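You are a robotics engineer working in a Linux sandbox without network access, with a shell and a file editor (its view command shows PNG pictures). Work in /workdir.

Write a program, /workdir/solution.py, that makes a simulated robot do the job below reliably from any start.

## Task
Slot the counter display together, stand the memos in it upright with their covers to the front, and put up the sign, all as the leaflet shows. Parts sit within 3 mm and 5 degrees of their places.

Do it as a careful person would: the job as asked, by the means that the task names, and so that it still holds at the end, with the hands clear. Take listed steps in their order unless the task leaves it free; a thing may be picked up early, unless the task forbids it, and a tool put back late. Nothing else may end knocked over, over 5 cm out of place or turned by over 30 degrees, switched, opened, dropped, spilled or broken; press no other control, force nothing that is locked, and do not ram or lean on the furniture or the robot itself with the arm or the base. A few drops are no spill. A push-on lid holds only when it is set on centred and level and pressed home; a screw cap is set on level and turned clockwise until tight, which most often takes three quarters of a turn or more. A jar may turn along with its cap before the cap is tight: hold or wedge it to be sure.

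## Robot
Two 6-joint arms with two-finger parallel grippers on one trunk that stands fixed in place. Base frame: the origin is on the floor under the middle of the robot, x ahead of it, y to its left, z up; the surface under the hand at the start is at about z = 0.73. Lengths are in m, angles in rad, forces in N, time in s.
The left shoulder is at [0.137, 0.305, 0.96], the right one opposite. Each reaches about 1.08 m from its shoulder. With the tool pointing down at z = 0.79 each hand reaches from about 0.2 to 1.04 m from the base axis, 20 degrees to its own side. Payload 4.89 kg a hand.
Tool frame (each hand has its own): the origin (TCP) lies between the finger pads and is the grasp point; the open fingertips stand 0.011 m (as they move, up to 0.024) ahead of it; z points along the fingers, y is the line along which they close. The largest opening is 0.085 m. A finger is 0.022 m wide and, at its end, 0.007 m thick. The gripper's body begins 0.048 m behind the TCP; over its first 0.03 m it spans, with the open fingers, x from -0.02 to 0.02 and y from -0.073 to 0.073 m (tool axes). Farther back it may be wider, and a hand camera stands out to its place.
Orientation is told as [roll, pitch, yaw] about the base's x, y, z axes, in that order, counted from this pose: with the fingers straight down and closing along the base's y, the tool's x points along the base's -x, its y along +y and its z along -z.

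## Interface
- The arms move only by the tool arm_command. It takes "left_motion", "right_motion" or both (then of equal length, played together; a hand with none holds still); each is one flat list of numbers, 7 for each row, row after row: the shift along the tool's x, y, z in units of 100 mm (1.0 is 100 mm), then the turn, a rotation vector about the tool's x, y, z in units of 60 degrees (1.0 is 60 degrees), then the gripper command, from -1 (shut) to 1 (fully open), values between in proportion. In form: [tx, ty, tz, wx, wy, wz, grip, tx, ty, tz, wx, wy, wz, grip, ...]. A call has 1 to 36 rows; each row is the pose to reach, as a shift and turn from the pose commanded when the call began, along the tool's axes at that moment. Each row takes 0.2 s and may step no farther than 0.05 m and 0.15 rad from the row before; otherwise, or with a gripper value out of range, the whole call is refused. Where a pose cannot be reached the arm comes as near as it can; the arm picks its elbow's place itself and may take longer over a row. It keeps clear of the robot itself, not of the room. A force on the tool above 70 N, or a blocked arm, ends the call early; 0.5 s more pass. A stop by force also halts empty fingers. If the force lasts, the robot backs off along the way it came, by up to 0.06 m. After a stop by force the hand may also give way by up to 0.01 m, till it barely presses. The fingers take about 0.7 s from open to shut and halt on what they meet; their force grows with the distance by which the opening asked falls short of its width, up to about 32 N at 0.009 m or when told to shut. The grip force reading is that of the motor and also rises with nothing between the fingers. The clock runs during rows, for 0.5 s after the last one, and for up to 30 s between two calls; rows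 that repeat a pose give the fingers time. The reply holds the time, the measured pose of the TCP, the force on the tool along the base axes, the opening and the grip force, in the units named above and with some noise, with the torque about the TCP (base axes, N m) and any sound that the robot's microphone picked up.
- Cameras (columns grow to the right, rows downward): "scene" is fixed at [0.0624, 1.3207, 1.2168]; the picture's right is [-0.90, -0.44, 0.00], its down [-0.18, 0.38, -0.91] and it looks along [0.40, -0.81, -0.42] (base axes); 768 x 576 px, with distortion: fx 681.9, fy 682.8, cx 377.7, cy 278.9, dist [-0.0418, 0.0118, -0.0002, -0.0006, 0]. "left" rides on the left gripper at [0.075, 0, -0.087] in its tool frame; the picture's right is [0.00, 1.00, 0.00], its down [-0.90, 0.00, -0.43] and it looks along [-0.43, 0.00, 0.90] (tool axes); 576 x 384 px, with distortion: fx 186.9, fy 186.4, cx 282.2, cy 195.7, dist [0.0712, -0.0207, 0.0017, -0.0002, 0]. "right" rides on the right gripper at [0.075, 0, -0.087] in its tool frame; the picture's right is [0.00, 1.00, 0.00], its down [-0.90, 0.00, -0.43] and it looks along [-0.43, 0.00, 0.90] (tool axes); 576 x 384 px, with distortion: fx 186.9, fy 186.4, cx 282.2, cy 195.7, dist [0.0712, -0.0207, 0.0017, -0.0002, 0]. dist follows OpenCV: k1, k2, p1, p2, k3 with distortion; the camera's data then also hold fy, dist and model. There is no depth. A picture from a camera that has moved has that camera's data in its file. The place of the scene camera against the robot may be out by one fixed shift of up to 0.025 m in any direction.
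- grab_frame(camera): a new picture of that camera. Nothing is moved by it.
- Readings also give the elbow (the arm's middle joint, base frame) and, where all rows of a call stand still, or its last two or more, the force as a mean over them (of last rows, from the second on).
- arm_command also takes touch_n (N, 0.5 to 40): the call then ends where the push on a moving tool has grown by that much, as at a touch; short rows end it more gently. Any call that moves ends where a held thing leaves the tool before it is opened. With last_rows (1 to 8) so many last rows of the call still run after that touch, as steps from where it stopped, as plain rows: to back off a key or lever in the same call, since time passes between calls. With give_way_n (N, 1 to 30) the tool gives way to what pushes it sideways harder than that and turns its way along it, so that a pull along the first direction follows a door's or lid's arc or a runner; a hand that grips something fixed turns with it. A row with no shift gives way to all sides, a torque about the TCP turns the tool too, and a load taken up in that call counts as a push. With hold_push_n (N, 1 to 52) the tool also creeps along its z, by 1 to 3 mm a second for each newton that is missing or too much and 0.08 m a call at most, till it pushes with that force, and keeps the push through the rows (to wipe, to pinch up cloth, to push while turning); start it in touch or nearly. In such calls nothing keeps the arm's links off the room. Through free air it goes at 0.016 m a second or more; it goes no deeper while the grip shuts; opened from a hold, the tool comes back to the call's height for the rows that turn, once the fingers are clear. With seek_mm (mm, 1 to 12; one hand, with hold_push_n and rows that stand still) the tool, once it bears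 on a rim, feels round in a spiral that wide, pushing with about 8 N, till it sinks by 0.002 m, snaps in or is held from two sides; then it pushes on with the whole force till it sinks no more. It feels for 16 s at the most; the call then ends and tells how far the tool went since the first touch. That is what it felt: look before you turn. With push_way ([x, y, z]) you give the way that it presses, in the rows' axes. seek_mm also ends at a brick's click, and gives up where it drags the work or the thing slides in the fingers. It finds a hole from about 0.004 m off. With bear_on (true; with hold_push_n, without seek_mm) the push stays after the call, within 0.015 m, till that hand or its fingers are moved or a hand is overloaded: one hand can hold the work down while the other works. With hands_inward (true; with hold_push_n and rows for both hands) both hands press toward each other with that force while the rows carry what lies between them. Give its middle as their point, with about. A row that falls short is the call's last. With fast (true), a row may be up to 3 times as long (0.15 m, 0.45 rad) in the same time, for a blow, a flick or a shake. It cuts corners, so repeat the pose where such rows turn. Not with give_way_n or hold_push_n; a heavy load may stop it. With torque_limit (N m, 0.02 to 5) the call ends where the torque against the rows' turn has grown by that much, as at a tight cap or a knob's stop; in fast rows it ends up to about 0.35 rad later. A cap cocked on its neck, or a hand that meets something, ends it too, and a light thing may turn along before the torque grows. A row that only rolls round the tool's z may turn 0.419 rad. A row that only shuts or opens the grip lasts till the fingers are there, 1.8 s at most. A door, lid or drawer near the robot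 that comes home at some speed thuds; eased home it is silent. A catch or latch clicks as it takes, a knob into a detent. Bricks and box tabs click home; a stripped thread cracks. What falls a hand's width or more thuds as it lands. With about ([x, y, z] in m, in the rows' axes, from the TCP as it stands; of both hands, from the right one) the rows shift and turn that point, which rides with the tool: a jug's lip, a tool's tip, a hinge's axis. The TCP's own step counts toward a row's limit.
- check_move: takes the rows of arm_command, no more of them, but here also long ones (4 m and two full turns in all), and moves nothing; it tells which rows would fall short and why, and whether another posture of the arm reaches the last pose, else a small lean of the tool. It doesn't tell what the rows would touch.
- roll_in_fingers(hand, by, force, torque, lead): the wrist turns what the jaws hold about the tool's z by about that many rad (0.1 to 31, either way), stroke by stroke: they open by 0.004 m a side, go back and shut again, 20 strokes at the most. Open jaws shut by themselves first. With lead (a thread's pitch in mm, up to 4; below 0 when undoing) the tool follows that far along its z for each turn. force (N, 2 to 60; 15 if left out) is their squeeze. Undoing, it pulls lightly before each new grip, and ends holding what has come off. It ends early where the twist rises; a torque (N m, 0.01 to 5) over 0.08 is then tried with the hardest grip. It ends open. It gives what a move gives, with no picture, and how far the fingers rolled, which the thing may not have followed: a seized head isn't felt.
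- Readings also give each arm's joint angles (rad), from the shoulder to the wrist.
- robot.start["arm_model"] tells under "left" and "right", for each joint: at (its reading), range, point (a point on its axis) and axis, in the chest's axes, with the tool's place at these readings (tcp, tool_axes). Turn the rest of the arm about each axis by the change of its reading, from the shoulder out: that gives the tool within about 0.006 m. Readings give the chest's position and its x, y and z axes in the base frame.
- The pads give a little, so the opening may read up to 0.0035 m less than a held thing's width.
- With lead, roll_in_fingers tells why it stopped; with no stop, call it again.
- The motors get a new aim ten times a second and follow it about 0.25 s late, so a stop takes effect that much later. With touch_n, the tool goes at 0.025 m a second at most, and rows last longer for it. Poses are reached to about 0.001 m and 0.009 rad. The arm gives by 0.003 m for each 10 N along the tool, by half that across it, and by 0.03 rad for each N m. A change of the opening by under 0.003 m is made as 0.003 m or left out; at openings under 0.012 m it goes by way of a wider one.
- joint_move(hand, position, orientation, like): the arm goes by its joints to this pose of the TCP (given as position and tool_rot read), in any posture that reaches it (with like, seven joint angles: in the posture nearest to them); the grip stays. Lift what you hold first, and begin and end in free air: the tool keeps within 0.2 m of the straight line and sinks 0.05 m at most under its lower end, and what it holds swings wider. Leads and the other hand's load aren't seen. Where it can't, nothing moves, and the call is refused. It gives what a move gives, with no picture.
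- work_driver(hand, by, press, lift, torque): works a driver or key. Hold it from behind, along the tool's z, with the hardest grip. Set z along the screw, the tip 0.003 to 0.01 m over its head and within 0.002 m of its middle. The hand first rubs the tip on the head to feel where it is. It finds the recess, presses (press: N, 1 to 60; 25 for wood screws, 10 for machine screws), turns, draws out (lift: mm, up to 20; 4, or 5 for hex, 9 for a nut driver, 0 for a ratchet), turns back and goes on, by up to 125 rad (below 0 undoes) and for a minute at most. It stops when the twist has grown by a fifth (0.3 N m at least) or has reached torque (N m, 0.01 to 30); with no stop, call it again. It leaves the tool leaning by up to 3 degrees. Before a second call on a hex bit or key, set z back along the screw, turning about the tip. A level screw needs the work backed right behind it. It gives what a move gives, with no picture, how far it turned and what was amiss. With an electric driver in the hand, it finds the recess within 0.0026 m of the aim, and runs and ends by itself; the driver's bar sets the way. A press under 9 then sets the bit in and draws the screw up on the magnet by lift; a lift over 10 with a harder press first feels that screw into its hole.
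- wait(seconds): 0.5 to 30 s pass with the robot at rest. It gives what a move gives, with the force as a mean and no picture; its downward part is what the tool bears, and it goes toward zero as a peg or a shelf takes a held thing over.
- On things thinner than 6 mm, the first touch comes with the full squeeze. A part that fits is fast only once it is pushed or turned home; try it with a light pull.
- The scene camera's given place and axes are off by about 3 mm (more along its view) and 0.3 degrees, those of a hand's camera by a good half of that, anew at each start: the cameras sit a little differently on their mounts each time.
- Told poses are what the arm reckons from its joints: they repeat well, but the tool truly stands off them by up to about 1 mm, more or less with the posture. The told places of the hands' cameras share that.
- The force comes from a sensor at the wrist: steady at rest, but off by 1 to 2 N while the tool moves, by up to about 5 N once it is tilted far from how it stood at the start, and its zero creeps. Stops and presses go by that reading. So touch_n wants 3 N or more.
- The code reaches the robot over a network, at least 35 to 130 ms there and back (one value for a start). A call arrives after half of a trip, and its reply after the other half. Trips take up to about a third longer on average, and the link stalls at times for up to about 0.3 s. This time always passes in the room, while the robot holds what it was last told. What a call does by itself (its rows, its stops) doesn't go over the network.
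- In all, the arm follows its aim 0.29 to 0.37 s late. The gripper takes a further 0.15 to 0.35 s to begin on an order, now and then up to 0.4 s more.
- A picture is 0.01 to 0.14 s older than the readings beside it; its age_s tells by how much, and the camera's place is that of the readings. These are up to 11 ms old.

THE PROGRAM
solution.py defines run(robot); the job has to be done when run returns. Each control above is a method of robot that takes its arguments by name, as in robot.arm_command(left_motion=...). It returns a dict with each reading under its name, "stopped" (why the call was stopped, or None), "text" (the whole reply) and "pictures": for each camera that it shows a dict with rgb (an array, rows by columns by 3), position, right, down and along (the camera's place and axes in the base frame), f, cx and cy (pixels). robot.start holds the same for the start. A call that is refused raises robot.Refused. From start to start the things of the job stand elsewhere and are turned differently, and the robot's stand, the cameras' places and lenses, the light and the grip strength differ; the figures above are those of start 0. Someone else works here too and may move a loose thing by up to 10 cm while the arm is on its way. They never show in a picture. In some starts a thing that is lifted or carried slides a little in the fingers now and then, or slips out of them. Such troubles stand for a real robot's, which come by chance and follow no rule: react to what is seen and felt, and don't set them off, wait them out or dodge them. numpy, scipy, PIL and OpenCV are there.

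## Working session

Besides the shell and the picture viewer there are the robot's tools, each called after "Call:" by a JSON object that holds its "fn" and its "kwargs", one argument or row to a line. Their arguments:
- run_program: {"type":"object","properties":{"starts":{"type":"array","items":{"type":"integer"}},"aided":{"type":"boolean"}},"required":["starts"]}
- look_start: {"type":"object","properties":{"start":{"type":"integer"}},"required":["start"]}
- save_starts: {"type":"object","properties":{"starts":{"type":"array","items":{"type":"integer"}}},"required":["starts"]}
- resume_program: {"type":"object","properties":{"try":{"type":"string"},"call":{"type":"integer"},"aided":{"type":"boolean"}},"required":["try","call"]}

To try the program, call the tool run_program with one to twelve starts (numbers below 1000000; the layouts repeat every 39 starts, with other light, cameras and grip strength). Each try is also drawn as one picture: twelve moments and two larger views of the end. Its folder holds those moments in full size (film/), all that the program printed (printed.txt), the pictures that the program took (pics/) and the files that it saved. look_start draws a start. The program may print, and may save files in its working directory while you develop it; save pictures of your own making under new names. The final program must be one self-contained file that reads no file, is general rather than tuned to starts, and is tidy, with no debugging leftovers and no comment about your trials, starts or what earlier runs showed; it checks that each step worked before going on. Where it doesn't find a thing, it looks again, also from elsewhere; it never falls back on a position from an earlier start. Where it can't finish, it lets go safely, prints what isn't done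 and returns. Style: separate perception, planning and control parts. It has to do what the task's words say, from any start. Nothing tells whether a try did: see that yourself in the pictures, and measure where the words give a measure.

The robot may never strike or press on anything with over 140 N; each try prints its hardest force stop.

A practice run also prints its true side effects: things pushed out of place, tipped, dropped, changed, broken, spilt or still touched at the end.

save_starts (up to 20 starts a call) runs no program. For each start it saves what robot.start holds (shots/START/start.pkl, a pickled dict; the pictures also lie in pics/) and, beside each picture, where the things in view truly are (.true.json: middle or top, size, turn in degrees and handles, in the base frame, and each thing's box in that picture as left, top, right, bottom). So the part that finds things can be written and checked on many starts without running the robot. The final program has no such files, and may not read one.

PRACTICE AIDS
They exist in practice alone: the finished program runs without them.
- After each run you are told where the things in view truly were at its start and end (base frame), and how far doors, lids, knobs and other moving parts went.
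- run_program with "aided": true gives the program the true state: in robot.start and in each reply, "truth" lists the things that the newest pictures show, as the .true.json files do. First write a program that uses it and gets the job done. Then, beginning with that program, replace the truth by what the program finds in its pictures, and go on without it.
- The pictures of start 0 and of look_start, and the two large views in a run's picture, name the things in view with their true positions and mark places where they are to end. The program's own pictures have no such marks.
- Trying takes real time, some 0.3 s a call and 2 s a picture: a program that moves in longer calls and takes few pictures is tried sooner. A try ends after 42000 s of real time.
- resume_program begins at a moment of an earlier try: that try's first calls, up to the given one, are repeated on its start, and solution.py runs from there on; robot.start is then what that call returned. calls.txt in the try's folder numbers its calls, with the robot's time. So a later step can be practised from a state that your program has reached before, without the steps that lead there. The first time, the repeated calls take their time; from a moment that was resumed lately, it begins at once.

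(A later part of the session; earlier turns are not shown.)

```bash
cd /workdir && cat src/c_vision.py
```

```text
# ======================================================================================
# Perception
# ======================================================================================

class Mount:
    """The correction to a camera's told pose (local), which lies within its play round a first guess (seat).

    A firm one belongs to the hand that does the work: things are measured against it.
    """

    def __init__(self, play, seat=np.eye(4), firm=False):
        self.local = self.seat = seat
        self.play, self.firm = play, firm


class View:
    """One picture with its camera, and the robot's own parts as they stood when it was taken."""

    def __init__(self, picture, mount, robot_boxes):
        axes = np.array([picture["right"], picture["down"], picture["along"]], float).T
        self.told = pose(picture["position"], Rotation.from_matrix(axes).as_matrix())
        self.focal = np.array([picture["f"], picture.get("fy", picture["f"])], float)
        self.centre = np.array([picture["cx"], picture["cy"]]) - 0.5
        self.dist = np.array(picture.get("dist", np.zeros(5)), float)
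        self.mount, self.robot_boxes = mount, robot_boxes
        self.rgb = np.asarray(picture["rgb"], np.uint8)
        self.size = np.array(self.rgb.shape[1::-1])
        self.corner = 1.05 * norm(self.size / 2 / self.focal)
        mix = np.array([[0.3, 0.5, 0.2], [1.0, -1.0, 0.0], [0.4, 0.4, -0.8]], np.float32)
        self.tones = cv2.transform(np.log(self.rgb.astype(np.float32) + 25), mix)
        self.tones[..., 1:] = cv2.GaussianBlur(self.tones[..., 1:], (0, 0), 0.6)

    @property
    def pose(self):
        return self.told @ self.mount.local

    @cached_property
    def hues(self):
        """Lightness, red over green and yellow over blue, as logarithms, with the bright parts as white."""
        logs = np.log(self.rgb.astype(np.float32) + 8)
        light = logs.mean(2)
        white = (light >= np.percentile(light, 60)) & (self.rgb.max(2) < 250)
        cast = np.median((logs - light[..., None])[white], 0) if white.any() else 0
        mix = np.array([[1 / 3, 1 / 3, 1 / 3], [1, -1, 0], [0.5, 0.5, -1]], np.float32)
        return cv2.transform(logs - np.float32(cast + np.percentile(light, 85)), mix)

    def project(self, points):
        """The pixels of points; far outside the picture for those that are out of view."""
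        T = self.pose
        q = (points - T[:3, 3]) @ T[:3, :3]
        depth = np.maximum(q[..., 2], 1e-4)
        x, y = q[..., 0] / depth, q[..., 1] / depth
        r = x * x + y * y
        k1, k2, p1, p2, k3 = self.dist
        scale = 1 + r * (k1 + r * (k2 + r * k3))
        bent = np.stack([x * scale + 2 * p1 * x * y + p2 * (r + 2 * x * x),
                         y * scale + p1 * (r + 2 * y * y) + 2 * p2 * x * y], -1)
        return np.where(r[..., None] < self.corner ** 2, bent * self.focal + self.centre, -1000.0)

    def inside(self, pixels, margin=3):
        return ((pixels > margin) & (pixels < self.size - 1 - margin)).all(-1)

    def sees(self, points, boxes):
        """Which points are in the picture and hidden neither by the boxes nor by the robot."""
        seen = self.inside(self.project(points))
        for hiding in (self.robot_boxes, boxes):
            seen[seen] = ~hiding.hide(self.pose[:3, 3], points[seen])
        return seen

    @staticmethod
    def sample(image, pixels):
        grid = pixels.astype(np.float32).reshape(len(pixels), -1, 2)
        values = cv2.remap(image, grid[..., 0], grid[..., 1], cv2.INTER_LINEAR, borderMode=cv2.BORDER_REPLICATE)
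        return values.reshape(pixels.shape[:-1] + image.shape[2:])


class Trace:
    """The edge samples of one body that one view can see, and what the picture shows across them."""

    STEP = 0.5
    FAINT = 0.05

    def __init__(self, view, body, hiding):
        self.view, self.body = view, body
        T = body.pose
        edges = body.shape.edges
        points = carry(T, edges[:, 0])
        sight = unit(view.pose[:3, 3] - points)
        turned = edges[:, 1:] @ T[:3, :3].T
        facing = (turned[:, 1:] * sight[:, None]).sum(-1).max(1) > 0.03
        facing &= abs((turned[:, 0] * sight).sum(-1)) < 0.99
        facing[facing] = view.sees(points[facing] + 0.001 * sight[facing], hiding)
        self.edges = edges[facing]

    def look(self, reach):
        """Project the samples, and measure the contrast along each one's normal, so many pixels far."""
        view, T = self.view, self.body.pose
        self.points = carry(T, self.edges[:, 0])
        self.pixels = view.project(self.points)
        slopes = (view.project(self.points[:, None] + 1e-4 * np.eye(3)) - self.pixels[:, None]) / 1e-4
        along = unit(np.einsum("ni,nij->nj", self.edges[:, 1] @ T[:3, :3].T, slopes))
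        self.normal = along[:, ::-1] * (1, -1)
        self.gain = np.einsum("nij,nj->ni", slopes, self.normal)
        offsets = np.arange(-reach - 1.5, reach + 1.6, self.STEP)
        across = self.pixels[:, None] + offsets[:, None] * self.normal[:, None]
        tones = sum(view.sample(view.tones, across + side * along[:, None]) for side in (-0.8, 0, 0.8)) / 3
        tones = tones[:, 2:] + 2 * tones[:, 1:-1] + tones[:, :-2]
        self.contrast = norm(tones[:, 2:] - tones[:, :-2], axis=-1) / 4
        self.offsets = offsets[2:-2]

    def peaks(self):
        c = self.contrast
        top = (c[:, 1:-1] >= c[:, :-2]) & (c[:, 1:-1] > c[:, 2:])
        bend = np.maximum(2 * c[:, 1:-1] - c[:, :-2] - c[:, 2:], 1e-9)
        at = self.offsets[1:-1] + self.STEP * np.clip((c[:, 2:] - c[:, :-2]) / (2 * bend), -0.5, 0.5)
        strength = c[:, 1:-1] ** 2 / (c[:, 1:-1] ** 2 + self.FAINT ** 2)
        return at, strength * top

    def nearest(self, width):
        """For each sample the offset of the likeliest edge in the picture, and the trust in it."""
        at, strength = self.peaks()
        trust = strength * np.exp(-0.5 * (at / width) ** 2)
        pick = np.arange(len(at)), trust.argmax(1)
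        return at[pick], trust[pick]

    def rewards(self, width):
        """For each sample and each offset, how near a clear edge it lies."""
        strength = self.peaks()[1].astype(np.float32)
        table = strength.copy()
        for k in range(1, min(int(2.5 * width / self.STEP) + 1, strength.shape[1])):
            fade = np.float32(np.exp(-0.5 * (k * self.STEP / width) ** 2))
            table[:, k:] = np.maximum(table[:, k:], fade * strength[:, :-k])
            table[:, :-k] = np.maximum(table[:, :-k], fade * strength[:, k:])
        return table

    def leverage(self, frame):
        """Pixels along each normal for a shift along, and a turn about, the axes of a frame."""
        R = frame[:3, :3]
        return np.c_[self.gain @ R, np.cross(self.points - frame[:3, 3], self.gain) @ R]

    def swell(self):
        """Pixels along each normal by which a part may look thicker than it is. The fit allows for that."""
        return 0.3 * MM * (self.gain @ self.body.pose[:3, 1]) * np.sign(self.edges[:, 0, 1])


Match = namedtuple("Match", "share count")


class Fitter:
    """Moves bodies, and corrects cameras, until the bodies' edges lie on those in the pictures."""

    def __init__(self, bodies):
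        self.bodies = bodies

    def traces(self, views, bodies):
        shown = list(dict.fromkeys(list(self.bodies) + list(bodies)))
        boxes = {b: b.boxes for b in shown}
        traces = []
        for body in bodies:
            hiding = Boxes.join(boxes[b].grown(-0.0004 if b is body else 0.0002) for b in shown)
            traces += [Trace(view, body, hiding) for view in views]
        return [t for t in traces if len(t.edges)]

    def match(self, views, bodies):
        """The share of the bodies' visible edges that the pictures bear out, and their number."""
        trust = [np.zeros(0)]
        for trace in self.traces(views, bodies):
            trace.look(2)
            trust.append(trace.nearest(0.8)[1])
        trust = np.concatenate(trust)
        return Match(trust.sum() / max(len(trust), 1), len(trust))

    def search(self, views, bodies, mover, span, pivot=np.eye(4), tries=6000):
        """Shift and turn the mover, within the span, to where the bodies' edges fit best."""
        traces = self.traces(views, bodies)
        if not traces:
            return
        free = np.nonzero(span)[0]
        levers = []
        for trace in traces:
            trace.look(1)
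            frame = trace.view.pose if isinstance(mover, Mount) else mover.pose @ pivot
            levers.append(trace.leverage(frame)[:, free] * span[free] * (-1 if isinstance(mover, Mount) else 1))
        lever = np.concatenate(levers)
        pixels = np.maximum(np.percentile(abs(lever), 85, axis=0), 0.3)
        step = max(0.7, (np.prod(2 * pixels + 1) / tries) ** (1 / len(free)))
        reach = int(min(60, np.percentile(abs(lever).sum(1), 95) + 3))
        tables = []
        for trace in traces:
            trace.look(reach)
            tables.append(trace.rewards(0.75 * step))
        table = np.concatenate(tables)
        table = np.pad(table - table.mean(1, keepdims=True), ((0, 0), (1, 1)))
        grid = np.array(list(itertools.product(*(np.linspace(-1, 1, 2 * int(np.ceil(p / step)) + 1) for p in pixels))))
        rows = np.arange(0, len(table), max(1, len(table) // 1200))
        index = (grid @ lever[rows].T / Trace.STEP + table.shape[1] / 2).astype(np.int32)
        score = table[rows, np.clip(index, 0, table.shape[1] - 1)].sum(1)
        move = np.zeros(6)
        move[free] = grid[np.argmax(score * (1 - 0.03 * (grid ** 2).sum(1)))] * span[free]
        mover.local = mover.local @ pivot @ untwist(move) @ inv(pivot)
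        if step > 1.0:
            finer = np.zeros(6)
            finer[free] = span[free] * np.minimum(1, 1.6 * step / pixels)
            self.search(views, bodies, mover, finer, pivot, tries)

    def refine(self, views, bodies, movers, homes=None, widths=(1.5, 1.0, 0.7, 0.7)):
        """Least squares over the movers (bodies or mounts), each with a spread.

        The spread counts from a mover's entry in homes, or else from where it is now.
        Returns how far each mover may still be off.
        """
        homes = {m: (homes or {}).get(m, m.local) for m in movers}
        slots = {m: slice(6 * k, 6 * k + 6) for k, m in enumerate(movers)}
        prior = np.diag(1 / (np.concatenate(list(movers.values())) ** 2 + 1e-14))
        traces = self.traces(views, bodies)
        for width in widths:
            normal = prior.copy()
            pull = -prior @ np.concatenate([twist(inv(homes[m]) @ m.local) for m in movers])
            for trace in traces:
                trace.look(3)
                offset, trust = trace.nearest(width)
                lever = np.zeros((len(offset), len(pull)))
                for mover in trace.body.lineage():
                    if mover in slots:
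                        lever[:, slots[mover]] = trace.leverage(mover.pose)
                if trace.view.mount in slots:
                    lever[:, slots[trace.view.mount]] = -trace.leverage(trace.view.pose)
                weight, swell = trust / 0.6 ** 2, trace.swell()
                weighted = lever.T * weight
                weighted -= np.outer(weighted @ swell, weight * swell) / (weight @ swell ** 2 + 1)
                normal += weighted @ lever
                pull += weighted @ offset
            step = np.linalg.solve(normal, pull)
            for mover in movers:
                mover.local = mover.local @ untwist(step[slots[mover]])
        doubts = np.sqrt(np.diag(inv(normal)))
        return {m: doubts[slots[m]] for m in movers}
```

```bash
cd /workdir && cat src/d_survey.py
```

```text
def ramp(value, low, high):
    return np.clip((value - low) / (high - low), 0, 1)


def colour_shares(hues):
    """How much each pixel looks like each of the kit's colours, up to 1. Dark means darker than what is round it."""
    light, red, yellow = np.moveaxis(hues, -1, 0)
    round_about = cv2.GaussianBlur(hues, (0, 0), 8)[..., 0]
    wood = ramp(yellow, 0.1, 0.2) * ramp(red, 0.02, 0.1) * ramp(red + yellow, 1.0, 0.8)
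    teal, purple = ramp(red, -0.1, -0.3), ramp(yellow, -0.1, -0.22) * ramp(red, -0.1, 0.0)
    orange = ramp(red + yellow, 0.65, 0.85) * ramp(yellow, 0.2, 0.35) * ramp(red, 0.2, 0.3)
    return {"wood": wood, "walnut": wood * ramp(light, 0.15, -0.45), "birch": wood * ramp(light, -1.0, -0.6),
            "teal": teal, "purple": purple, "orange": orange, "cover": np.maximum.reduce([teal, purple, orange]),
            "crimson": ramp(red - yellow, 0.35, 0.6) * ramp(red, 0.4, 0.6), "yellow": ramp(yellow - red, 0.35, 0.6),
            "plain": ramp(np.hypot(red, yellow), 0.25, 0.12), "dark": np.clip((round_about - light) / 0.2, -1, 1)}


class Survey:
    """What several views agree on at each spot of level planes over the table."""

    CELL = 0.004

    def __init__(self, views, low, high):
        self.views, self.layers = views, {}
        self.low = np.array(low[:2], float)
        self.size = 2 * np.ceil((np.array(high[:2]) - self.low) / self.CELL / 2).astype(int)

    def layer(self, height):
        level = round(height / self.CELL)
        if level not in self.layers:
            spots = self.low + (2 * np.stack(np.indices(self.size // 2), -1) + 0.5) * self.CELL
            points = np.insert(spots, 2, TABLE_Z + level * self.CELL, axis=-1)
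            sums, weights = {}, 0.1
            for view in self.views:
                looks, weight = self._looks(view, points)
                sums = {name: sums.get(name, 0) + weight * look for name, look in looks.items()}
                weights = weights + weight
            self.layers[level] = {name: (total / weights).astype(np.float32) for name, total in sums.items()}
        return self.layers[level]

    def _looks(self, view, points):
        def to_cells(image):
            return cv2.resize(image, tuple(self.size[::-1].tolist()), interpolation=cv2.INTER_AREA)

        sight = view.pose[:3, 3] - points
        seen = view.sees(points.reshape(-1, 3), Boxes()).reshape(points.shape[:2])
        sharp = np.minimum(1, view.focal[0] * 0.0025 * sight[..., 2] / (sight ** 2).sum(-1)).clip(0) ** 2
        weight = to_cells(cv2.erode(seen.astype(np.float32), np.ones((3, 3))) * sharp)
        fine = cv2.resize(view.project(points).astype(np.float32), None, fx=4, fy=4)
        hues = view.sample(view.hues, fine)
        dx, dy = (cv2.Sobel(hues, cv2.CV_32F, *order, scale=1 / 8) for order in ((0, 1), (1, 0)))
        xx, yy, xy = (cv2.GaussianBlur((a * b).sum(-1), (0, 0), 1.0) for a, b in ((dx, dx), (dy, dy), (dx, dy)))
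        energy = xx + yy + 0.04 ** 2
        looks = {"cos": to_cells((yy - xx) / energy), "sin": to_cells(-2 * xy / energy)}
        return {**colour_shares(to_cells(hues)), **looks}, weight

    def places(self, members, count, yaws):
        """The likeliest poses, each with its score, of a group of (shape, pose within the group)."""
        marks = [(look, carry(T, points), weight / len(points), heading(T))
                 for shape, T in members for look, points, weight in shape.marks]
        total = sum(max(weight, 0) * len(points) for _, points, weight, _ in marks)
        pad = int(max(norm(points[:, :2], axis=1).max() for _, points, _, _ in marks) / self.CELL) + 2
        found = []
        for yaw in yaws:
            score = np.zeros(self.size, np.float32)
            for look, points, weight, turn in marks:
                layer, twice = self.layer(points[0, 2]), 2 * (yaw + turn)
                image = layer[look] if look != "edge" else cv2.addWeighted(
                    layer["cos"], np.cos(twice), layer["sin"], np.sin(twice), 0)
                image = cv2.copyMakeBorder(image * np.float32(weight / total), *[pad] * 4, cv2.BORDER_CONSTANT)
                for i, j in np.round(carry(standing(0, 0, 0, yaw), points)[:, :2] / self.CELL).astype(int) + pad:
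                    score += image[i:i + self.size[0], j:j + self.size[1]]
            peaks = np.argwhere((score == cv2.dilate(score, np.ones((7, 7)))) & (score > 0.6 * score.max()))
            found += [(score[tuple(at)], *(self.low + at * self.CELL), yaw) for at in peaks]
        best = []
        for score, x, y, yaw in sorted(found, reverse=True):
            if all(np.hypot(x - b[1], y - b[2]) > 0.025 or abs(wrap(yaw - b[3])) > 15 * DEG for b in best):
                best.append((score, x, y, yaw))
            if len(best) == count:
                break
        return [(score, standing(x, y, TABLE_Z, yaw)) for score, x, y, yaw in best]
```

```bash
cd /workdir && cat src/e_scene.py
```

```text
class Scene:
    """What is known of the things on the table, and the ways to bring that up to date from pictures."""

    ON_TABLE = spread(3, 3, 0, 0, 0, 1)
    AREA = (0.05, -0.7), (1.35, 1.2)
    STANDS = (RAIL_RACK, LONG_RACK, SHORT_RACK, UPRIGHT_RACK, BASE, LEAFLET)

    def __init__(self):
        self.bodies = []
        self.stands = {}
        self.fitter = Fitter(self.bodies)
        self.least_share = {shape: 0.18 if shape is LEAFLET else 0.3 for shape in self.STANDS}
        self.good_share = dict.fromkeys(self.STANDS, 0.42)

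    def group(self, root):
        """A stand, followed by what it carries."""
        return [root] + [b for b in self.bodies if root in b.lineage()[1:]]

    def borne_out(self, views, root):
        """How well the views show a stand with what it carries, leaving out the white rails, which glare hides."""
        return self.fitter.match(views, [b for b in self.group(root) if b.shape is not RAIL])

    def obstacles(self, without=()):
        return Boxes.join(b.boxes for b in self.bodies if b not in without)

    def unused(self):
        """The parts that are not yet in the display."""
        return [b for b in self.bodies if b not in self.stands.values() and b.parent is not self.stands[BASE]]

    def skyline(self):
        """The height of the tallest thing of the kit that stands on the table."""
        stands = [root for root in self.stands.values() if root.shape is not LEAFLET]
        return max([b.boxes.corners()[:, 2].max() for root in stands for b in self.group(root)], default=TABLE_Z)

    def footprint(self, further=()):
        """The outline round all stands, inside which there is sure to be table, and round further points."""
        corners = np.concatenate([np.reshape(further, (-1, 3))] + [root.boxes.corners() for root in self.stands.values()])
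        return cv2.convexHull(corners[:, :2].astype(np.float32))

    def forget(self):
        self.bodies.clear()
        self.stands.clear()

    def discover(self, views, enough):
        """Look for the stands that are still missing: the racks, the base and the leaflet."""
        survey = Survey(views, *self.AREA)
        for shape in self.STANDS:
            if shape not in self.stands:
                root = Body(shape, np.eye(4))
                members = [root] + [Body(part, seat, root, RACK_PLAY[part]) for part, seat in RACK_SEATS.get(shape, [])]
                if self.place(members, survey, np.arange(0, 360, 4) * DEG, enough):
                    self.stands[shape] = root
                    self.bodies += members
        return len(self.stands) == len(self.STANDS)

    def find_again(self, views, root):
        """Look for a stand round the place where it was last seen."""
        middle, yaws = root.pose[:2, 3], heading(root.pose) + np.arange(-60, 61, 3) * DEG
        return self.place(self.group(root), Survey(views, middle - 0.34, middle + 0.34), yaws, 0.6)

    def place(self, members, survey, yaws, enough):
        """Put a stand, with what it carries, where the survey's pictures show it best, if that scores enough."""
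        root, others = members[0], self.obstacles(members)
        layout = [(b.shape, inv(root.pose) @ b.pose) for b in members]
        scored = []
        before = root.local
        for colours, root.local in survey.places(layout, 14, yaws):
            if len(scored) < 6 and root.boxes.gap(others) > -0.012:
                views = nearest_views(survey.views, root, 4)
                self.fitter.search(views, members, root, spread(12, 12, 0, 0, 0, 4), tries=1500)
                self.fitter.refine(views, members, {root: self.ON_TABLE}, widths=(1.5, 1.0))
                scored.append((self.fitter.match(views, members).share + 0.5 * colours, colours, root.local))
        note('place', root.shape.name, *['%.2f/%.2f(%d,%d,%d)' % (s - c / 2, c, *(twist(T)[[0, 1, 5]] / [MM, MM, DEG])) for s, c, T in scored])
        score, _, best = max(scored, key=lambda entry: entry[0], default=(0, 0, before))
        root.local = best if score > enough else before
        return score > enough

    def fit(self, views, bodies, widths=(1.5, 1.0, 0.7, 0.7)):
        """Refine the bodies, and the cameras' mounts with them, each within its play."""
        movers = list(bodies) + [view.mount for view in views]
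        plays = {m: self.ON_TABLE if m.play is None else m.play for m in movers}
        return self.fitter.refine(views, bodies, plays, {m: m.seat for m in movers if m.play is not None}, widths)

    def fit_all(self, views):
        """Refine everything at once, with the cameras' mounts taken anew."""
        for view in views:
            view.mount.local = view.mount.seat
        self.fit(views, self.bodies, (2.5, 2.0, 1.5))
        self.fit(views, self.bodies)

    def track(self, views, root, span=spread(10, 6, 0, 0, 0, 1.5)):
        """Bring a stand and what it carries up to date. False if the views do not show it where it was."""
        group = self.group(root)
        before = {mover: mover.local for mover in group + [view.mount for view in views]}
        leading = [view for view in views if view.mount.firm] or views
        self.fitter.search(leading, group, root, span, tries=2500)
        for view in views:
            if view not in leading:
                self.fitter.search([view], group, view.mount, spread(3, 3, 3), tries=500)
        self.fit(views, group, (2.0, 1.5, 1.0, 0.7))
        match = self.borne_out(views, root)
        note('track', root.shape.name, *match, mm(inv(before[root]) @ root.local)[[0, 1, 5]], *[x for v in views[:3] for x in ('|', *self.fitter.match([v], group), mm(inv(v.mount.seat) @ v.mount.local)[:3].round(1))])
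        if match.share < self.good_share[root.shape]:
            note('lost', root.shape.name, *match)
            for mover, local in before.items():
                mover.local = local
        return match.share >= self.good_share[root.shape]

    def locate(self, views, part, span, pivot=np.eye(4), others=(), floor=-np.inf):
        """Find a part within a span of where it is thought to be, or of one of the other poses given.

        It is moved far only if that fits better, and never under the floor, a height in its carrier's frame.
        Returns the share of its edges that are borne out.
        """
        start, found = part.local, []
        for (k, part.local), searched in itertools.product(enumerate((start, *others)), (False, True)):
            if searched:
                self.fitter.search(views, [part], part, span, pivot)
            self.fitter.refine(views, [part], {part: part.play})
            sunk = ramp(floor - part.shape.boxes.at(part.local).corners()[:, 2].min(), 0.0015, 0.004)
            found.append((self.fitter.match(views, [part]).share - 0.04 * (searched + (k > 0)) - sunk, part.local))
        share, part.local = max(found, key=lambda entry: entry[0])
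        note('locate', part.shape.name, *[s for s, T in found], mm(inv(start) @ part.local), *['%.2f/%d' % self.fitter.match([v], [part]) for v in views])
        return share

    def out_of_place(self, views):
        """The stands, with their shares of edges borne out, that the views should show well but do not."""
        matches = {root: self.borne_out(views, root) for root in self.stands.values()}
        note('stands', *['%.2f/%d' % m for m in matches.values()])
        return [(root, share) for root, (share, count) in matches.items()
                if count > 100 and share < self.least_share[root.shape]]

    def align_camera(self, views):
        """Find how the scene camera truly stands, from those of its views that the arms hide least."""
        views = sorted(views, key=lambda view: self.fitter.match([view], self.bodies).count)[-2:]
        mount = views[0].mount
        self.fitter.search(views, self.bodies, mount, spread(30, 30, 30))
        self.fitter.refine(views, self.bodies, {mount: mount.play}, widths=(2, 1.5, 1, 0.7, 0.7))
        note('scene camera', mm(mount.local), *self.fitter.match(views, self.bodies))

    def face_hues(self, views, body, xs, side, zs):
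        """For each view that faces it, a patch of one face of a part (x by z), not a number where hidden."""
        depth = side * (body.shape.boxes.halves[0, 1] / MM + 0.2)
        points = carry(body.pose, np.array(list(itertools.product(xs, [depth], zs))) * MM)
        for view in views:
            if side * body.pose[:3, 1] @ unit(view.pose[:3, 3] - points.mean(0)) > 0.15:
                hues = view.sample(view.hues, view.project(points))
                hues[~view.sees(points, self.obstacles([body]).grown(0.002))] = np.nan
                yield hues.reshape(len(xs), len(zs), 3)

    def lettering(self, views, body, side, xs, zs):
        """How much a band on one face of a part ripples with print."""
        ripples = [abs(np.diff(patch[..., 0].mean(1), 2)) for patch in self.face_hues(views, body, xs, side, zs)]
        return np.nanmean(np.concatenate(ripples + [np.full(1, 0.03)]))

    def read_memos(self, views):
        """Turn each memo so that its cover is the face with the title, and give it its colour.

        Where the two faces look much alike, its neighbours in the rack decide.
        """
        for rack in (self.stands[LONG_RACK], self.stands[SHORT_RACK]):
            memos = self.group(rack)[1:]
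            front, back = np.log([[self.lettering(views, memo, side, range(-24, 25, 3), range(112, 118))
                                   for memo in memos] for side in (-1, 1)])
            note('memo', front - back)
            for memo, doubt in zip(memos, back - front + np.mean(back - front)):
                memo.seat = memo.local = memo.seat @ standing(0, 0, 0, np.pi * (doubt > 0))
            self.track(nearest_views(views, rack, 4), rack, spread(7, 2, 0, 0, 0, 1))
        memos, angles = [b for b in self.bodies if b.shape is MEMO], []
        for memo in memos:
            patches = [p.reshape(-1, 3) for side in (-1, 1)
                       for p in self.face_hues(views, memo, range(-24, 25, 6), side, range(84, 123, 4))]
            _, red, yellow = np.nanmedian(np.concatenate(patches + [np.zeros((1, 3))]), 0)
            angles.append(wrap(np.arctan2(yellow, red) - 70 * DEG))
        note('colours', np.sort(angles) / DEG + 70)
        for rank, k in enumerate(np.argsort(angles)):
            memos[k].colour = ("purple", "orange", "teal")[rank * 3 // len(memos)]

    def read_name_rail(self, views):
        """Turn the name rail so that its front is the face with the lettering."""
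        rail = next(b for b in self.bodies if b.shape is NAME_RAIL)
        front, back = (self.lettering(views, rail, side, range(-39, 40, 3), range(20, 30)) for side in (-1, 1))
        note('lettering', front, back)
        rail.seat = rail.local = rail.seat @ standing(0, 0, 0, np.pi * (back > max(0.065, 2 * front)))


def align_hand_camera(view, tool):
    """Find how a hand's camera truly sits, from the open gripper in its picture and the tool's pose."""
    fitter, gripper, mount = Fitter([]), [Body(gripper_outline(), tool)], view.mount
    fitter.search([view], gripper, mount, spread(6, 6, 7), tries=40000)
    fitter.refine([view], gripper, {mount: mount.play}, {mount: mount.seat})
    note('fingers', mm(mount.local), *fitter.match([view], gripper))
    if fitter.match([view], gripper).share > 0.45:
        mount.seat, mount.play = mount.local, spread(0.2, 0.4, 0.3, 0.1, 0.08, 0.08)
    mount.local = mount.seat


def nearest_views(views, body, count):
    """The views that show a body largest."""
    points = body.boxes.corners()

    def size(view):
        return view.sees(points, Boxes()).mean() * view.focal[0] / norm(view.pose[:3, 3] - points.mean(0))

    return sorted(views, key=size, reverse=True)[:count]
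```

```bash
cd /workdir && cat src/f_planning.py
```

```text
# ======================================================================================
# Planning
# ======================================================================================

# How a kind of part is handled, in millimetres: the spots (x, top, thickness) where it may be held,
# how far the fingers reach down over it, their opening on the way in and on the way out, how far over
# its seat it may be let go, and the turns about the vertical with which it looks the same.
Handling = namedtuple("Handling", "spots overlaps approach release early turns")
RAIL_SPOTS = [(x, 40, 4) for x in (0, 11, -11, 22, -22, 66, -66, 77, -77, 88, -88, 99, -99, 110, -110)]
HANDLING = {
    BASE: Handling([(x, 72, 37) for x in (0, 15, -15)], (22,), 60, 60, 0, (0,)),
    UPRIGHT: Handling([(x, 106, 4) for x in (10, 19, 27)], (28, 20), 20, 16, 0, (0,)),
    NAME_RAIL: Handling(RAIL_SPOTS, (16, 12), 20, 14, 12, (0,)),
    RAIL: Handling(RAIL_SPOTS, (16, 12), 20, 14, 12, (0, np.pi)),
    MEMO: Handling([(x, 127, 8) for x in (0, 14, -12, 28, -22)], (22,), 24, 20, 0, (0,)),
    SIGN: Handling([(0, 122, 8), (22, 120, 2), (40, 120, 2)], (20, 14), 24, 20, 10, (0,)),
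}

# How a kind of part goes into its seat. Heights are in millimetres over the seat.
#   slack: how exactly it is aimed, along and through its face    push: the force that ends its way down
#   halts: the heights at which it is looked at again             steer: the errors that are put right from there on
#   lifts: how often it is eased up a little when it sticks       engaged: the height under which it may be let go
#   snug: whether it tends to stay high                           play, search: its play in the seat, and how far
#                                                                               round there it is looked for
Fit = namedtuple("Fit", "slack push halts steer lifts engaged snug play search")
UNSTEERED, ALONG_FACE, IN_PLANE = np.zeros(6), np.array([1, 0, 0, 0, 1, 0]), np.array([1, 0, 1, 0, 1, 0])
RAIL_FIT = Fit((0.5, 0.6), 9, (28, 14), UNSTEERED, 0, 37, True,
               spread(0.3, 0.3, 0.5, 0.4, 0.15, 0.05), spread(0, 0, 20, 0, 4, 0))
FITS = {
    UPRIGHT: Fit((0.7, 0.4), 13, (45, 22, 11), ALONG_FACE, 3, 4.5, True,
                 spread(0.4, 0.3, 0.5, 0.5, 0.3, 0.3), spread(6, 0, 12, 0, 7, 0)),
    NAME_RAIL: RAIL_FIT,
    RAIL: RAIL_FIT,
    MEMO: Fit((0.6, 0.9), 4, (28,), ALONG_FACE, 0, 2.5, False,
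              spread(1, 2, 0.5, 2, 0.3, 1), spread(0, 4, 12, 5, 5, 0)),
    SIGN: Fit((0.5, 0.5), 7, (14,), UNSTEERED, 0, 14, False,
              spread(0.4, 0.4, 0.7, 1, 1, 3), spread(0, 0, 14, 3, 3, 0)),
}

Pick = namedtuple("Pick", "hand part grasp")
Setting = namedtuple("Setting", "seat early")


def pointing(place, yaw=0.0, tilt=0.0):
    """A tool pose with the fingers down, then tilted forward, then turned about the vertical."""
    return standing(*place, yaw) @ pose(turn=(0, -tilt, 0)) @ pose(turn=FINGERS_DOWN)


def squared(part):
    """A part's pose as the fingers will have it: they square it up to its seat, except within its own plane."""
    lean = twist(inv(part.seat) @ part.local)
    return part.parent.pose @ part.seat @ untwist(lean * IN_PLANE) if part.parent else part.pose


def raised(T, *heights):
    """A pose, or each of several, at these heights over where it is."""
    return np.array([shifted(T, height * UP) for height in heights])


def backed(T, *distances):
    """A tool pose, or each of several, drawn back along its fingers by these distances."""
    return np.array([T @ pose((0, 0, -distance)) for distance in distances])


@lru_cache(maxsize=None)
def grasps(shape):
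    """Ways to hold a part by its faces from above: their costs, and the tool's poses in the part's frame."""
    how, costs, poses = HANDLING[shape], [], []
    for (x, z, thickness), overlap, tilt, flip in itertools.product(how.spots, how.overlaps, range(-52, 53, 4), (0, np.pi)):
        costs.append(abs(tilt) / 10 + abs(x - how.spots[0][0]) / 30 + (how.overlaps[0] - overlap) / 4)
        top = pointing((x * MM, TOP_STEP_Y * MM * (shape is BASE), z * MM), flip, tilt * DEG)
        poses.append(top @ pose((0, 0, (overlap - finger_tip(thickness * MM)) * MM)))
    return np.array(costs), np.array(poses)


class Step:
    """One step of the leaflet: a kind of part and its seat in the base's frame.

    Entry is the height over its seat at which the part first meets the display as it then stands.
    """

    def __init__(self, name, shape, colour, seat, entry, display):
        self.name, self.shape, self.colour = name, shape, colour
        self.seat, self.entry, self.display = seat, entry, display
        self.part, self.origin, self.home, self.picks = None, None, seat, []
        self.stuck = self.done = False

    def way_in(self, height):
        """The part's pose at a height over its seat, in the seat's frame.

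        An upright leans forward and slides down the back of its slot, so as to clear the low ledge in front.
        """
        if self.shape is not UPRIGHT:
            return pose(height * UP)
        heel = 36.5 * MM * X
        back = np.interp(height / MM, (0, 5, 40, 58), (0, 1, 1, -1)) * MM
        lean = np.interp(height / MM, (0.5, 6), (0, -1.5)) * DEG
        return pose(heel + back * X + height * UP, lean * Y) @ pose(-heel)

    def release_heights(self, tools, obstacles, margin):
        """How far over these tool poses the part must be let go for the fingers to have room; else infinite."""
        how = HANDLING[self.shape]
        fingers = gripper_boxes(how.release * MM)
        clear, early = np.ones(len(tools), bool), np.full(len(tools), np.inf)
        for height in np.r_[np.linspace(self.entry + 0.012, 0.02, 4), np.arange(16, -1, -2) * MM]:
            clear[clear] = fingers.gaps_at(shifted(tools[clear], height * UP), obstacles, 2 * margin) > margin
            early[clear] = height
        return np.where(early <= how.early * MM, early, np.inf)

    @cached_property
    def grasps(self):
        """Those grasps, with their costs, that leave the hand room at the seat."""
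        costs, holds = grasps(self.shape)
        costs = costs + self.release_heights(self.seat @ holds, self.display, 0.0012) / 0.006
        return costs[costs < np.inf], holds[costs < np.inf]


def leaflet_steps():
    """The leaflet's steps in their order."""
    rows = [(f"upright {k + 1}", UPRIGHT, None, (x, 0, 4), 90, 68) for k, x in enumerate(SLOTS_X)]
    rows += [(f"rail {k}" if k else "name rail", RAIL if k else NAME_RAIL, None, (0, y, z), 0, 36)
             for k, (y, z) in enumerate(RAILS_YZ)]
    rows += [(f"{colour} memo of row {k + 1}", MEMO, colour, (x, y, z), 0, min(70, 112 - z))
             for k, (y, z) in enumerate(POCKETS_YZ) for x, colour in zip(POCKETS_X, COLUMNS)]
    rows += [("sign", SIGN, None, SIGN_XYZ, 0, 26)]
    steps, display = [], BASE.boxes
    for name, shape, colour, place, yaw, entry in rows:
        steps.append(Step(name, shape, colour, standing(*np.array(place) * MM, yaw * DEG), entry * MM, display))
        display = Boxes.join([display, shape.boxes.at(steps[-1].seat)])
    return steps


class Paths:
    """Reach, clearance and routes for the arms."""

    RESTS = {"left": (0.34, 0.58, 1.16), "right": (0.36, -0.56, 1.16)}
    ROOM = Boxes.drawn((0, 1600, -1200, 1400, 600, 1000 * TABLE_Z), (-300, 170, -500, 500, 0, 900))
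    MAST = np.array([-0.05, 0.0])

    def __init__(self, scene, hands):
        self.scene, self.hands = scene, hands

    def other(self, hand):
        return self.hands[hand is self.hands[0]]

    def rest(self, hand):
        return pointing(self.RESTS[hand.side])

    def obstacles(self, hand, without=(), beside=None):
        """What a hand must avoid while the other one is at a given pose, or else at rest."""
        other = self.other(hand)
        beside = self.rest(other) if beside is None else beside
        return Boxes.join([self.scene.obstacles(without), other.boxes(0.008, 0.008, beside)])

    def strain(self, hand, poses):
        """How awkward a way through poses (the first axis) is for an arm; infinite if it is out of reach."""
        q, limits = hand.arm.joints(poses), hand.arm.limits
        spare, elbow = np.minimum(q - limits[:, 0], limits[:, 1] - q).min((0, -1)), q[..., 2].min(0)
        lean, room = abs(hand.arm.lean(q)).max(0), hand.arm.room(q, self.MAST).min(0)
        possible = (spare > 0.06) & (elbow > 0.14) & (lean < 1.2) & (room > 0.112) & (np.ptp(q[..., 5], axis=0) < 1)
        cost = 6 * ramp(elbow, 0.7, -0.3) + 8 * ramp(elbow, 0.28, 0.14) + 3 * ramp(spare, 0.3, 0.06) + ramp(lean, 0.8, 1.2)
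        return np.where(possible, cost, np.inf)

    def is_clear(self, hand, poses, tool, obstacles, margin):
        """Whether, at these poses, tool and arm keep off the obstacles and the robot, and off each other."""
        q = hand.arm.joints(poses)
        links, into_tool = hand.arm.links(q), inv(poses).reshape(-1, 1, 4, 4)
        own_arm = Boxes(into_tool @ links.frames.reshape(-1, 6, 4, 4)[:, :4], links.halves.reshape(-1, 6, 3)[:, :4])
        return (tool.at(poses).gap(Boxes.join([obstacles, self.ROOM]), 2 * margin) > margin
                and links.gap(obstacles, 0.02) > 0.008 and hand.arm.room(q, self.MAST).min() > 0.106
                and own_arm.gap(tool, 0.02) > min(0.003 + 2 * margin, 0.012))

    def highest(self, hand, T, height):
        """The pose raised by as much of the height as the arm can reach."""
        while height > 0 and self.strain(hand, raised(T, height)) > 8:
            height -= 0.004
        return shifted(T, max(height, 0) * UP)

    def ladder(self, hand, T, tool, obstacles):
        """Postures that rise from a pose through free room, drawing in where the arm is too short or roofed over."""
        rungs = [T]
        while rungs[-1][2, 3] < 1.25 and len(rungs) < 60:
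            inward = unit((hand.arm.foot - rungs[-1][:3, 3]) * (1, 1, 0))
            steps = (shifted(rungs[-1], 0.012 * UP + pull * MM * inward) for pull in sorted(range(-12, 40, 3), key=abs))
            rung = next((T for T in steps if self.strain(hand, T[None]) < 11), None)
            if rung is None or not self.is_clear(hand, rung, tool, obstacles, 0.0003):
                rung = shifted(rungs[-1], 0.012 * inward)
                if self.strain(hand, rung[None]) > 11 or not self.is_clear(hand, rung, tool, obstacles, 0.015):
                    break
            rungs.append(rung)
        return list(hand.arm.joints(np.array(rungs)))

    def route(self, hand, goal):
        """Joint postures that lead a hand, with its load, to a pose through free room; or None."""
        tool, obstacles = hand.tool(), self.obstacles(hand, [hand.load], self.other(hand).pose)
        up, down = self.ladder(hand, hand.aim, tool, obstacles), self.ladder(hand, goal, tool, obstacles)
        overhead = Boxes.join([obstacles, self.ROOM.at(pose((0, 0, self.scene.skyline() - TABLE_Z - 0.015)))])
        middle = hand.arm.tool((up[0] + down[0]) / 2)[:3, 3] - hand.arm.foot
        inside = hand.arm.foot + 0.5 * unit(middle * (1, 1, 0)) + (1.2 - hand.arm.foot[2]) * UP
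        detour = hand.arm.joints(pointing(inside))

        def is_free(postures, boxes, margin):
            ways = [np.linspace(a, b, int(abs(b - a) @ (1.0, 0.9, 0.5, 0.3, 0.3, 0.15) / 0.015) + 2)
                    for a, b in zip(postures, postures[1:])]
            poses = hand.arm.tool(np.concatenate(ways))
            return (tool.at(poses).gap(Boxes.join([boxes, self.ROOM]), 2 * margin) > margin
                    and self.is_clear(hand, poses, tool, obstacles, 0.001))

        for boxes, margin in ((overhead, 0.03), (obstacles, 0.03), (obstacles, 0.012), (obstacles, 0.004)):
            free = [[k for k, q in enumerate(rungs) if is_free([q, q], boxes, margin)] for rungs in (up, down)]
            pairs = sorted(itertools.product(*(sorted(set(ks[::4] + ks[-1:])) for ks in free)), key=sum)
            for by_detour, (i, j) in itertools.product((False, True), pairs):
                between = [np.r_[detour[:5], q[5]] for q in (up[i], down[j])] if by_detour else []
                if is_free([up[i], *between, down[j]], boxes, margin):
                    return up[1:i + 1] + between + down[j::-1]
        return None

    def viewpoints(self, hand, points, distances, worth, obstacles):
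        """Costs and tool poses, best first, from which a hand's camera frames the points.

        Worth tells, from 0 to 1, how good a place for the camera is.
        """
        middle = (points.min(0) + points.max(0)) / 2
        cameras = np.concatenate([pose(middle) @ OUTLOOKS @ pose((0, 0, -distance)) for distance in distances])
        tools, eyes = cameras @ pose(-CAMERA_PLACE), cameras[:, 0, :3, 3]
        x, y, z = np.moveaxis((points - eyes[:, None])[:, None] @ cameras[..., :3, :3], -1, 0)
        framed = ((abs(y) < 1.1 * z) & (-0.55 * z < x) & (x < 0.33 * z)).mean(-1)
        costs = self.strain(hand, tools[None]) + 10 * (1 - framed) + 0.2 * abs(hand.arm.joints(tools) - hand.joints)[..., 5]
        known = self.scene.footprint([*self.RESTS.values(), *(each.arm.foot for each in self.hands)])
        for k, wrist in enumerate((cameras[:, 0] @ (0, 0, -0.15, 1))[:, :2].tolist()):
            usable = (costs[k] < 14).any() and cv2.pointPolygonTest(known, wrist, True) > -0.06
            costs[k] += -4 * np.log(worth(eyes[k]) + 0.01) if usable else np.inf
        costs, tools = np.nan_to_num(costs, nan=np.inf).ravel(), tools.reshape(-1, 4, 4)
        for k in np.argsort(costs)[:min(400, (costs < 22).sum())]:
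            if self.is_clear(hand, tools[k], hand.tool(), obstacles, 0.03):
                yield costs[k], tools[k]

    def overview(self, points, toward, distance):
        """A hand and a tool pose whose camera sees the points from about the given direction; or None."""
        middle, options = (points.min(0) + points.max(0)) / 2, []
        for hand in [hand for hand in self.hands if hand.load] or self.hands:
            found = self.viewpoints(hand, points, (distance,), lambda eye: (0.5 + unit(eye - middle) @ unit(toward) / 2) ** 6,
                                    self.obstacles(hand, [hand.load]))
            options += [(cost + (hand.duty is RESTING), hand, T) for cost, T in itertools.islice(found, 1)]
        return min(options, key=lambda option: option[0])[1:] if options else None

    def watch_route(self, worker, part, poses, tools):
        """A route for the other hand to a good view of a part's face, while part and worker go through poses."""
        helper, things = self.other(worker), self.scene.obstacles([part])
        outline = part.shape.edges[::len(part.shape.edges) // 30, 0]
        stages = [(carry(T, outline), Boxes.join([things, worker.boxes(0.001, 0.005, tool)])) for T, tool in zip(poses, tools)]

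        def worth(eye):
            sight = eye - stages[-1][0].mean(0)
            seen = np.mean([~hiding.hide(eye, points + 0.003 * unit(sight)) for points, hiding in stages])
            return seen * abs(unit(sight) @ poses[0][:3, 1]) * 0.2 / norm(sight)

        found = self.viewpoints(helper, np.concatenate([points for points, _ in stages]), (0.2, 0.26, 0.34), worth,
                                Boxes.join([self.scene.obstacles(), worker.boxes(0.025, 0.03, tools)]))
        routes = (self.route(helper, T) for _, T in itertools.islice(found, 6))
        return next((route for route in routes if route), None)


class Planner(Paths):
    """Chooses where the base stands, and which hand holds which part in what way."""

    HANDOVER = 9.0
    HOPELESS = 40.0
    LIFT = 0.036

    def seat_strain(self, hand, step, base_poses, holds):
        return self.strain(hand, raised(base_poses @ step.seat @ holds, 0, step.entry + 0.008))

    def can_take(self, pick):
        way_in = raised(squared(pick.part) @ pick.grasp, 0, 0.5 * self.LIFT, self.LIFT)
        fingers = gripper_boxes(HANDLING[pick.part.shape].approach * MM)
        return self.is_clear(pick.hand, way_in, fingers, self.obstacles(pick.hand, [pick.part]), 0.0015)

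    def setting(self, pick, step, margin=0.0003):
        """How a part that is held like this goes to the step's seat; None if it cannot."""
        base, options = self.scene.stands[BASE].pose, []
        for turn in HANDLING[step.shape].turns:
            seat = step.seat @ standing(0, 0, 0, turn)
            home, obstacles = base @ seat @ pick.grasp, self.obstacles(pick.hand, [pick.part])
            early = step.release_heights(home[None], obstacles, margin)[0]
            way = raised(home, min(early, step.entry), step.entry + 0.008)
            cost = self.strain(pick.hand, way) + early / 0.006
            if cost < np.inf and self.is_clear(pick.hand, way, gripper_boxes(0.008), obstacles, margin):
                options.append((cost, Setting(seat, early)))
        return min(options, key=lambda option: option[0])[1] if options else None

    def fetch(self, step, parts):
        """The best way to take one of these parts so that it gets to the step's seat; or None.

        Grasps like those already tried for this step count as worse.
        """
        base, options = self.scene.stands[BASE].pose, []
        for part, hand in itertools.product(parts, self.hands):
            habit = 1.5 * (hand.duty is not WORKING) - abs(part.seat[1, 3]) / 0.05
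            costs, holds = step.grasps
            costs = costs + self.seat_strain(hand, step, base, holds)
            ways = [(costs, standing(0, 0, 0, turn) @ holds, True) for turn in HANDLING[step.shape].turns]
            costs, holds = grasps(step.shape)
            for costs, holds, direct in ways + [(costs + self.HANDOVER, holds, False)]:
                costs = costs + habit + self.strain(hand, raised(squared(part) @ holds, 0, self.LIFT))
                costs += 1.5 * sum(norm(holds - pick.grasp, axis=(1, 2)) < 0.3 for pick in step.picks if pick.hand is hand)
                options += [(costs[k], Pick(hand, part, holds[k]), direct) for k in np.nonzero(costs < np.inf)[0]]
        meetings = 0
        for _, pick, direct in sorted(options, key=lambda option: option[0]):
            if (direct or meetings < 12) and self.can_take(pick):
                meetings += not direct
                if self.setting(pick, step, 0.0012) if direct else self.meeting(pick, step):
                    return pick
        return None

    def pressing(self, part, x, depth):
        """A hand and a tool pose with the shut fingertips across a part's top, near a spot along it, to go so deep."""
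        tips, options = gripper_boxes(0), []
        ways = list(itertools.product(HANDLING[part.shape].spots, range(-48, 49, 8), (-30, 0, 30, 150, 180, 210)))
        tools = np.array([part.pose @ pointing((spot * MM, 0, top * MM), yaw * DEG, tilt * DEG)
                          @ pose((-11 * MM * np.sign(tilt), 0, -finger_tip(0) * MM)) for (spot, top, _), tilt, yaw in ways])
        costs = np.array([abs(spot - x / MM) / 20 + abs(tilt) / 12 + 2 * (yaw % 180 == 0) for (spot, _, _), tilt, yaw in ways])
        for hand in self.hands:
            effort = costs + self.strain(hand, raised(tools, -depth, 0.02)) + 3 * (hand.duty is not WORKING)
            effort += 0.3 * abs(hand.arm.joints(tools) - hand.joints)[:, 5]
            options += [(effort[k], hand, tools[k]) for k in np.nonzero(effort < np.inf)[0]]
        for _, hand, tool in sorted(options, key=lambda option: option[0]):
            beside = self.other(hand).pose if hand.duty is WORKING else None
            if self.is_clear(hand, raised(tool, -depth, 0, 0.02), tips, self.obstacles(hand, [part], beside), 0.0015):
                return hand, tool
        return None

    def meeting(self, pick, step):
        """Where a hand holds out its part, and how the other one takes it for the step's seat; or None."""
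        giver, taker, shape = pick.hand, self.other(pick.hand), pick.part.shape
        fingers = gripper_boxes(HANDLING[shape].approach * MM)
        costs, holds = step.grasps
        costs = np.tile(costs + self.seat_strain(taker, step, self.scene.stands[BASE].pose, holds), len(HANDLING[shape].turns))
        holds = np.concatenate([standing(0, 0, 0, turn) @ holds for turn in HANDLING[shape].turns])
        gaps = fingers.gaps_at(backed(holds, 0, 0.025, 0.05), fingers.at(backed(pick.grasp, 0, 0.025, 0.05)))
        costs = np.where(gaps.reshape(3, -1).min(0) > 0.024, costs, np.inf)
        places = itertools.product((0.55, 0.65, 0.75), np.arange(-0.2, 0.31, 0.1), (1.0, 1.06))
        middle = pose(-shape.boxes.corners().mean(0))
        poses = np.array([pose(place, turn) @ middle for place in places for turn in HELD_OUT])
        effort = self.strain(giver, backed(poses @ pick.grasp, 0, 0.05)) + 2 * (1 - poses[:, 2, 2])
        things = self.scene.obstacles([pick.part])
        for k in np.argsort(costs)[:min(8, (costs < np.inf).sum())]:
            taking = Pick(taker, pick.part, holds[k])
            if not self.setting(taking, step, 0.0012):
                continue
            total = effort + self.strain(taker, backed(poses @ holds[k], 0, 0.05))
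            total += norm(poses[:, :2, 3] - self.scene.stands[BASE].pose[:2, 3], axis=1) / 0.2
            for T in poses[np.argsort(total)[:min(60, (total < np.inf).sum())]]:
                giving = backed(T @ pick.grasp, 0, 0.05)
                beside = Boxes.join([things, giver.arm.links(giver.arm.joints(giving)).grown(0.03)])
                if (self.is_clear(giver, giving, Boxes.join([fingers, shape.boxes.at(inv(pick.grasp))]), things, 0.04)
                        and self.is_clear(taker, backed(T @ holds[k], 0, 0.05), fingers, beside, 0.01)):
                    return giving[0], taking
        return None

    def effort(self, steps, base_poses):
        """How hard the steps would be with the base at each of these poses."""
        parts, squares = self.scene.unused(), 0
        for step in steps:
            part = next((p for p in parts if (p.shape, p.colour) == (step.shape, step.colour)), None)
            parts = [p for p in parts if p is not part]
            least = np.full(len(base_poses), self.HOPELESS if part else 0.0)
            for hand in self.hands if part else ():
                costs, holds = step.grasps
                takes = [self.strain(hand, raised(part.pose @ standing(0, 0, 0, turn) @ holds, 0, self.LIFT))
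                         for turn in HANDLING[step.shape].turns]
                costs = costs + np.minimum(np.min(takes, 0), self.HANDOVER)
                some = np.argsort(costs)[np.unique(np.geomspace(1, len(costs), 150).astype(int)) - 1]
                seating = self.seat_strain(hand, step, base_poses[:, None], holds[some])
                least = np.minimum(least, (costs[some] + seating).min(1))
            squares = squares + least ** 2
        return np.sqrt(squares)

    def base_move(self, steps):
        """A grasp of the base and a pose near by where the steps are easier to reach; None if it stands well."""
        base, random = self.scene.stands[BASE], np.random.default_rng(0)
        group = self.scene.group(base)
        bulk = Boxes.join(b.boxes for b in group).at(inv(base.pose))
        others, table = self.scene.obstacles(group), self.scene.footprint()
        room = bulk.at(base.pose).gap(others) - 0.001

        def along(moves, share):
            return np.array([base.pose @ standing(x, y, 0, yaw) for x, y, yaw in share * moves]).reshape(-1, 4, 4)

        def rated(moves):
            for share, margin in ((1, 0.016), (0.5, 0.008), (0.25, 0.008), (0.75, 0.008)):
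                moves = moves[bulk.gaps_at(along(moves, share), others, 0.02) > min(margin, room)]
            corners = [BASE.boxes.at(T).corners()[:8, :2].tolist() for T in along(moves, 1)]
            moves = moves[[all(cv2.pointPolygonTest(table, p, True) > -0.002 for p in ps) for ps in corners]][:150]
            size = np.maximum(norm(moves[:, :2], axis=1) / 0.045, abs(moves[:, 2]) / (25 * DEG))
            return list(zip(self.effort(steps, along(moves, 1)) + 2.5 + size + 4 * (size > 1), map(tuple, moves)))

        as_it_is = self.effort(steps, base.pose[None])[0]
        if as_it_is < 9:
            return None
        scale, best = np.array([0.06, 0.06, 25 * DEG]), [(as_it_is, (0, 0, 0))]
        for shrink in (1, 0.5, 0.25, 0.12):
            seeds = np.array([move for _, move in best[:6]])
            best = sorted(best + rated(random.choice(seeds, 1500) + shrink * scale * random.normal(size=(1500, 3))))
        costs, holds = grasps(BASE)
        note('base move', as_it_is, best[0][0], np.array(best[0][1]) / [MM, MM, DEG])
        for effort, move in best[:40]:
            if effort >= as_it_is:
                break
            way = np.concatenate([along(np.array([move]), share) for share in (0, 0.33, 0.67, 1)])
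            tools = np.concatenate([way, raised(way[[0, -1]], self.LIFT)[0]])[:, None] @ holds
            options = [(cost, hand, k) for hand in self.hands
                       for k, cost in enumerate(costs + self.strain(hand, tools)) if cost < 12]
            for _, hand, k in sorted(options, key=lambda option: option[0]):
                pick, fingers = Pick(hand, base, holds[k]), gripper_boxes(HANDLING[BASE].approach * MM)
                if self.can_take(pick) and self.is_clear(hand, tools[:, k], fingers, self.obstacles(hand, group), 0.004):
                    return pick, way[-1]
        return None


HELD_OUT = [Rotation.from_euler("xyz", angles, degrees=True).as_matrix()
            for angles in itertools.product((0, -45, 45), (0, -25, 25, -50, 50), range(0, 360, 20))]


OUTLOOKS = np.array([[pointing((0, 0, 0), yaw * DEG, tilt * DEG) @ pose(turn=roll * DEG * Z) for roll in range(0, 360, 30)]
                     for tilt, every in ((0, 360), (15, 30), (30, 20), (45, 15), (60, 15), (72, 15))
                     for yaw in range(0, 360, every)])
```

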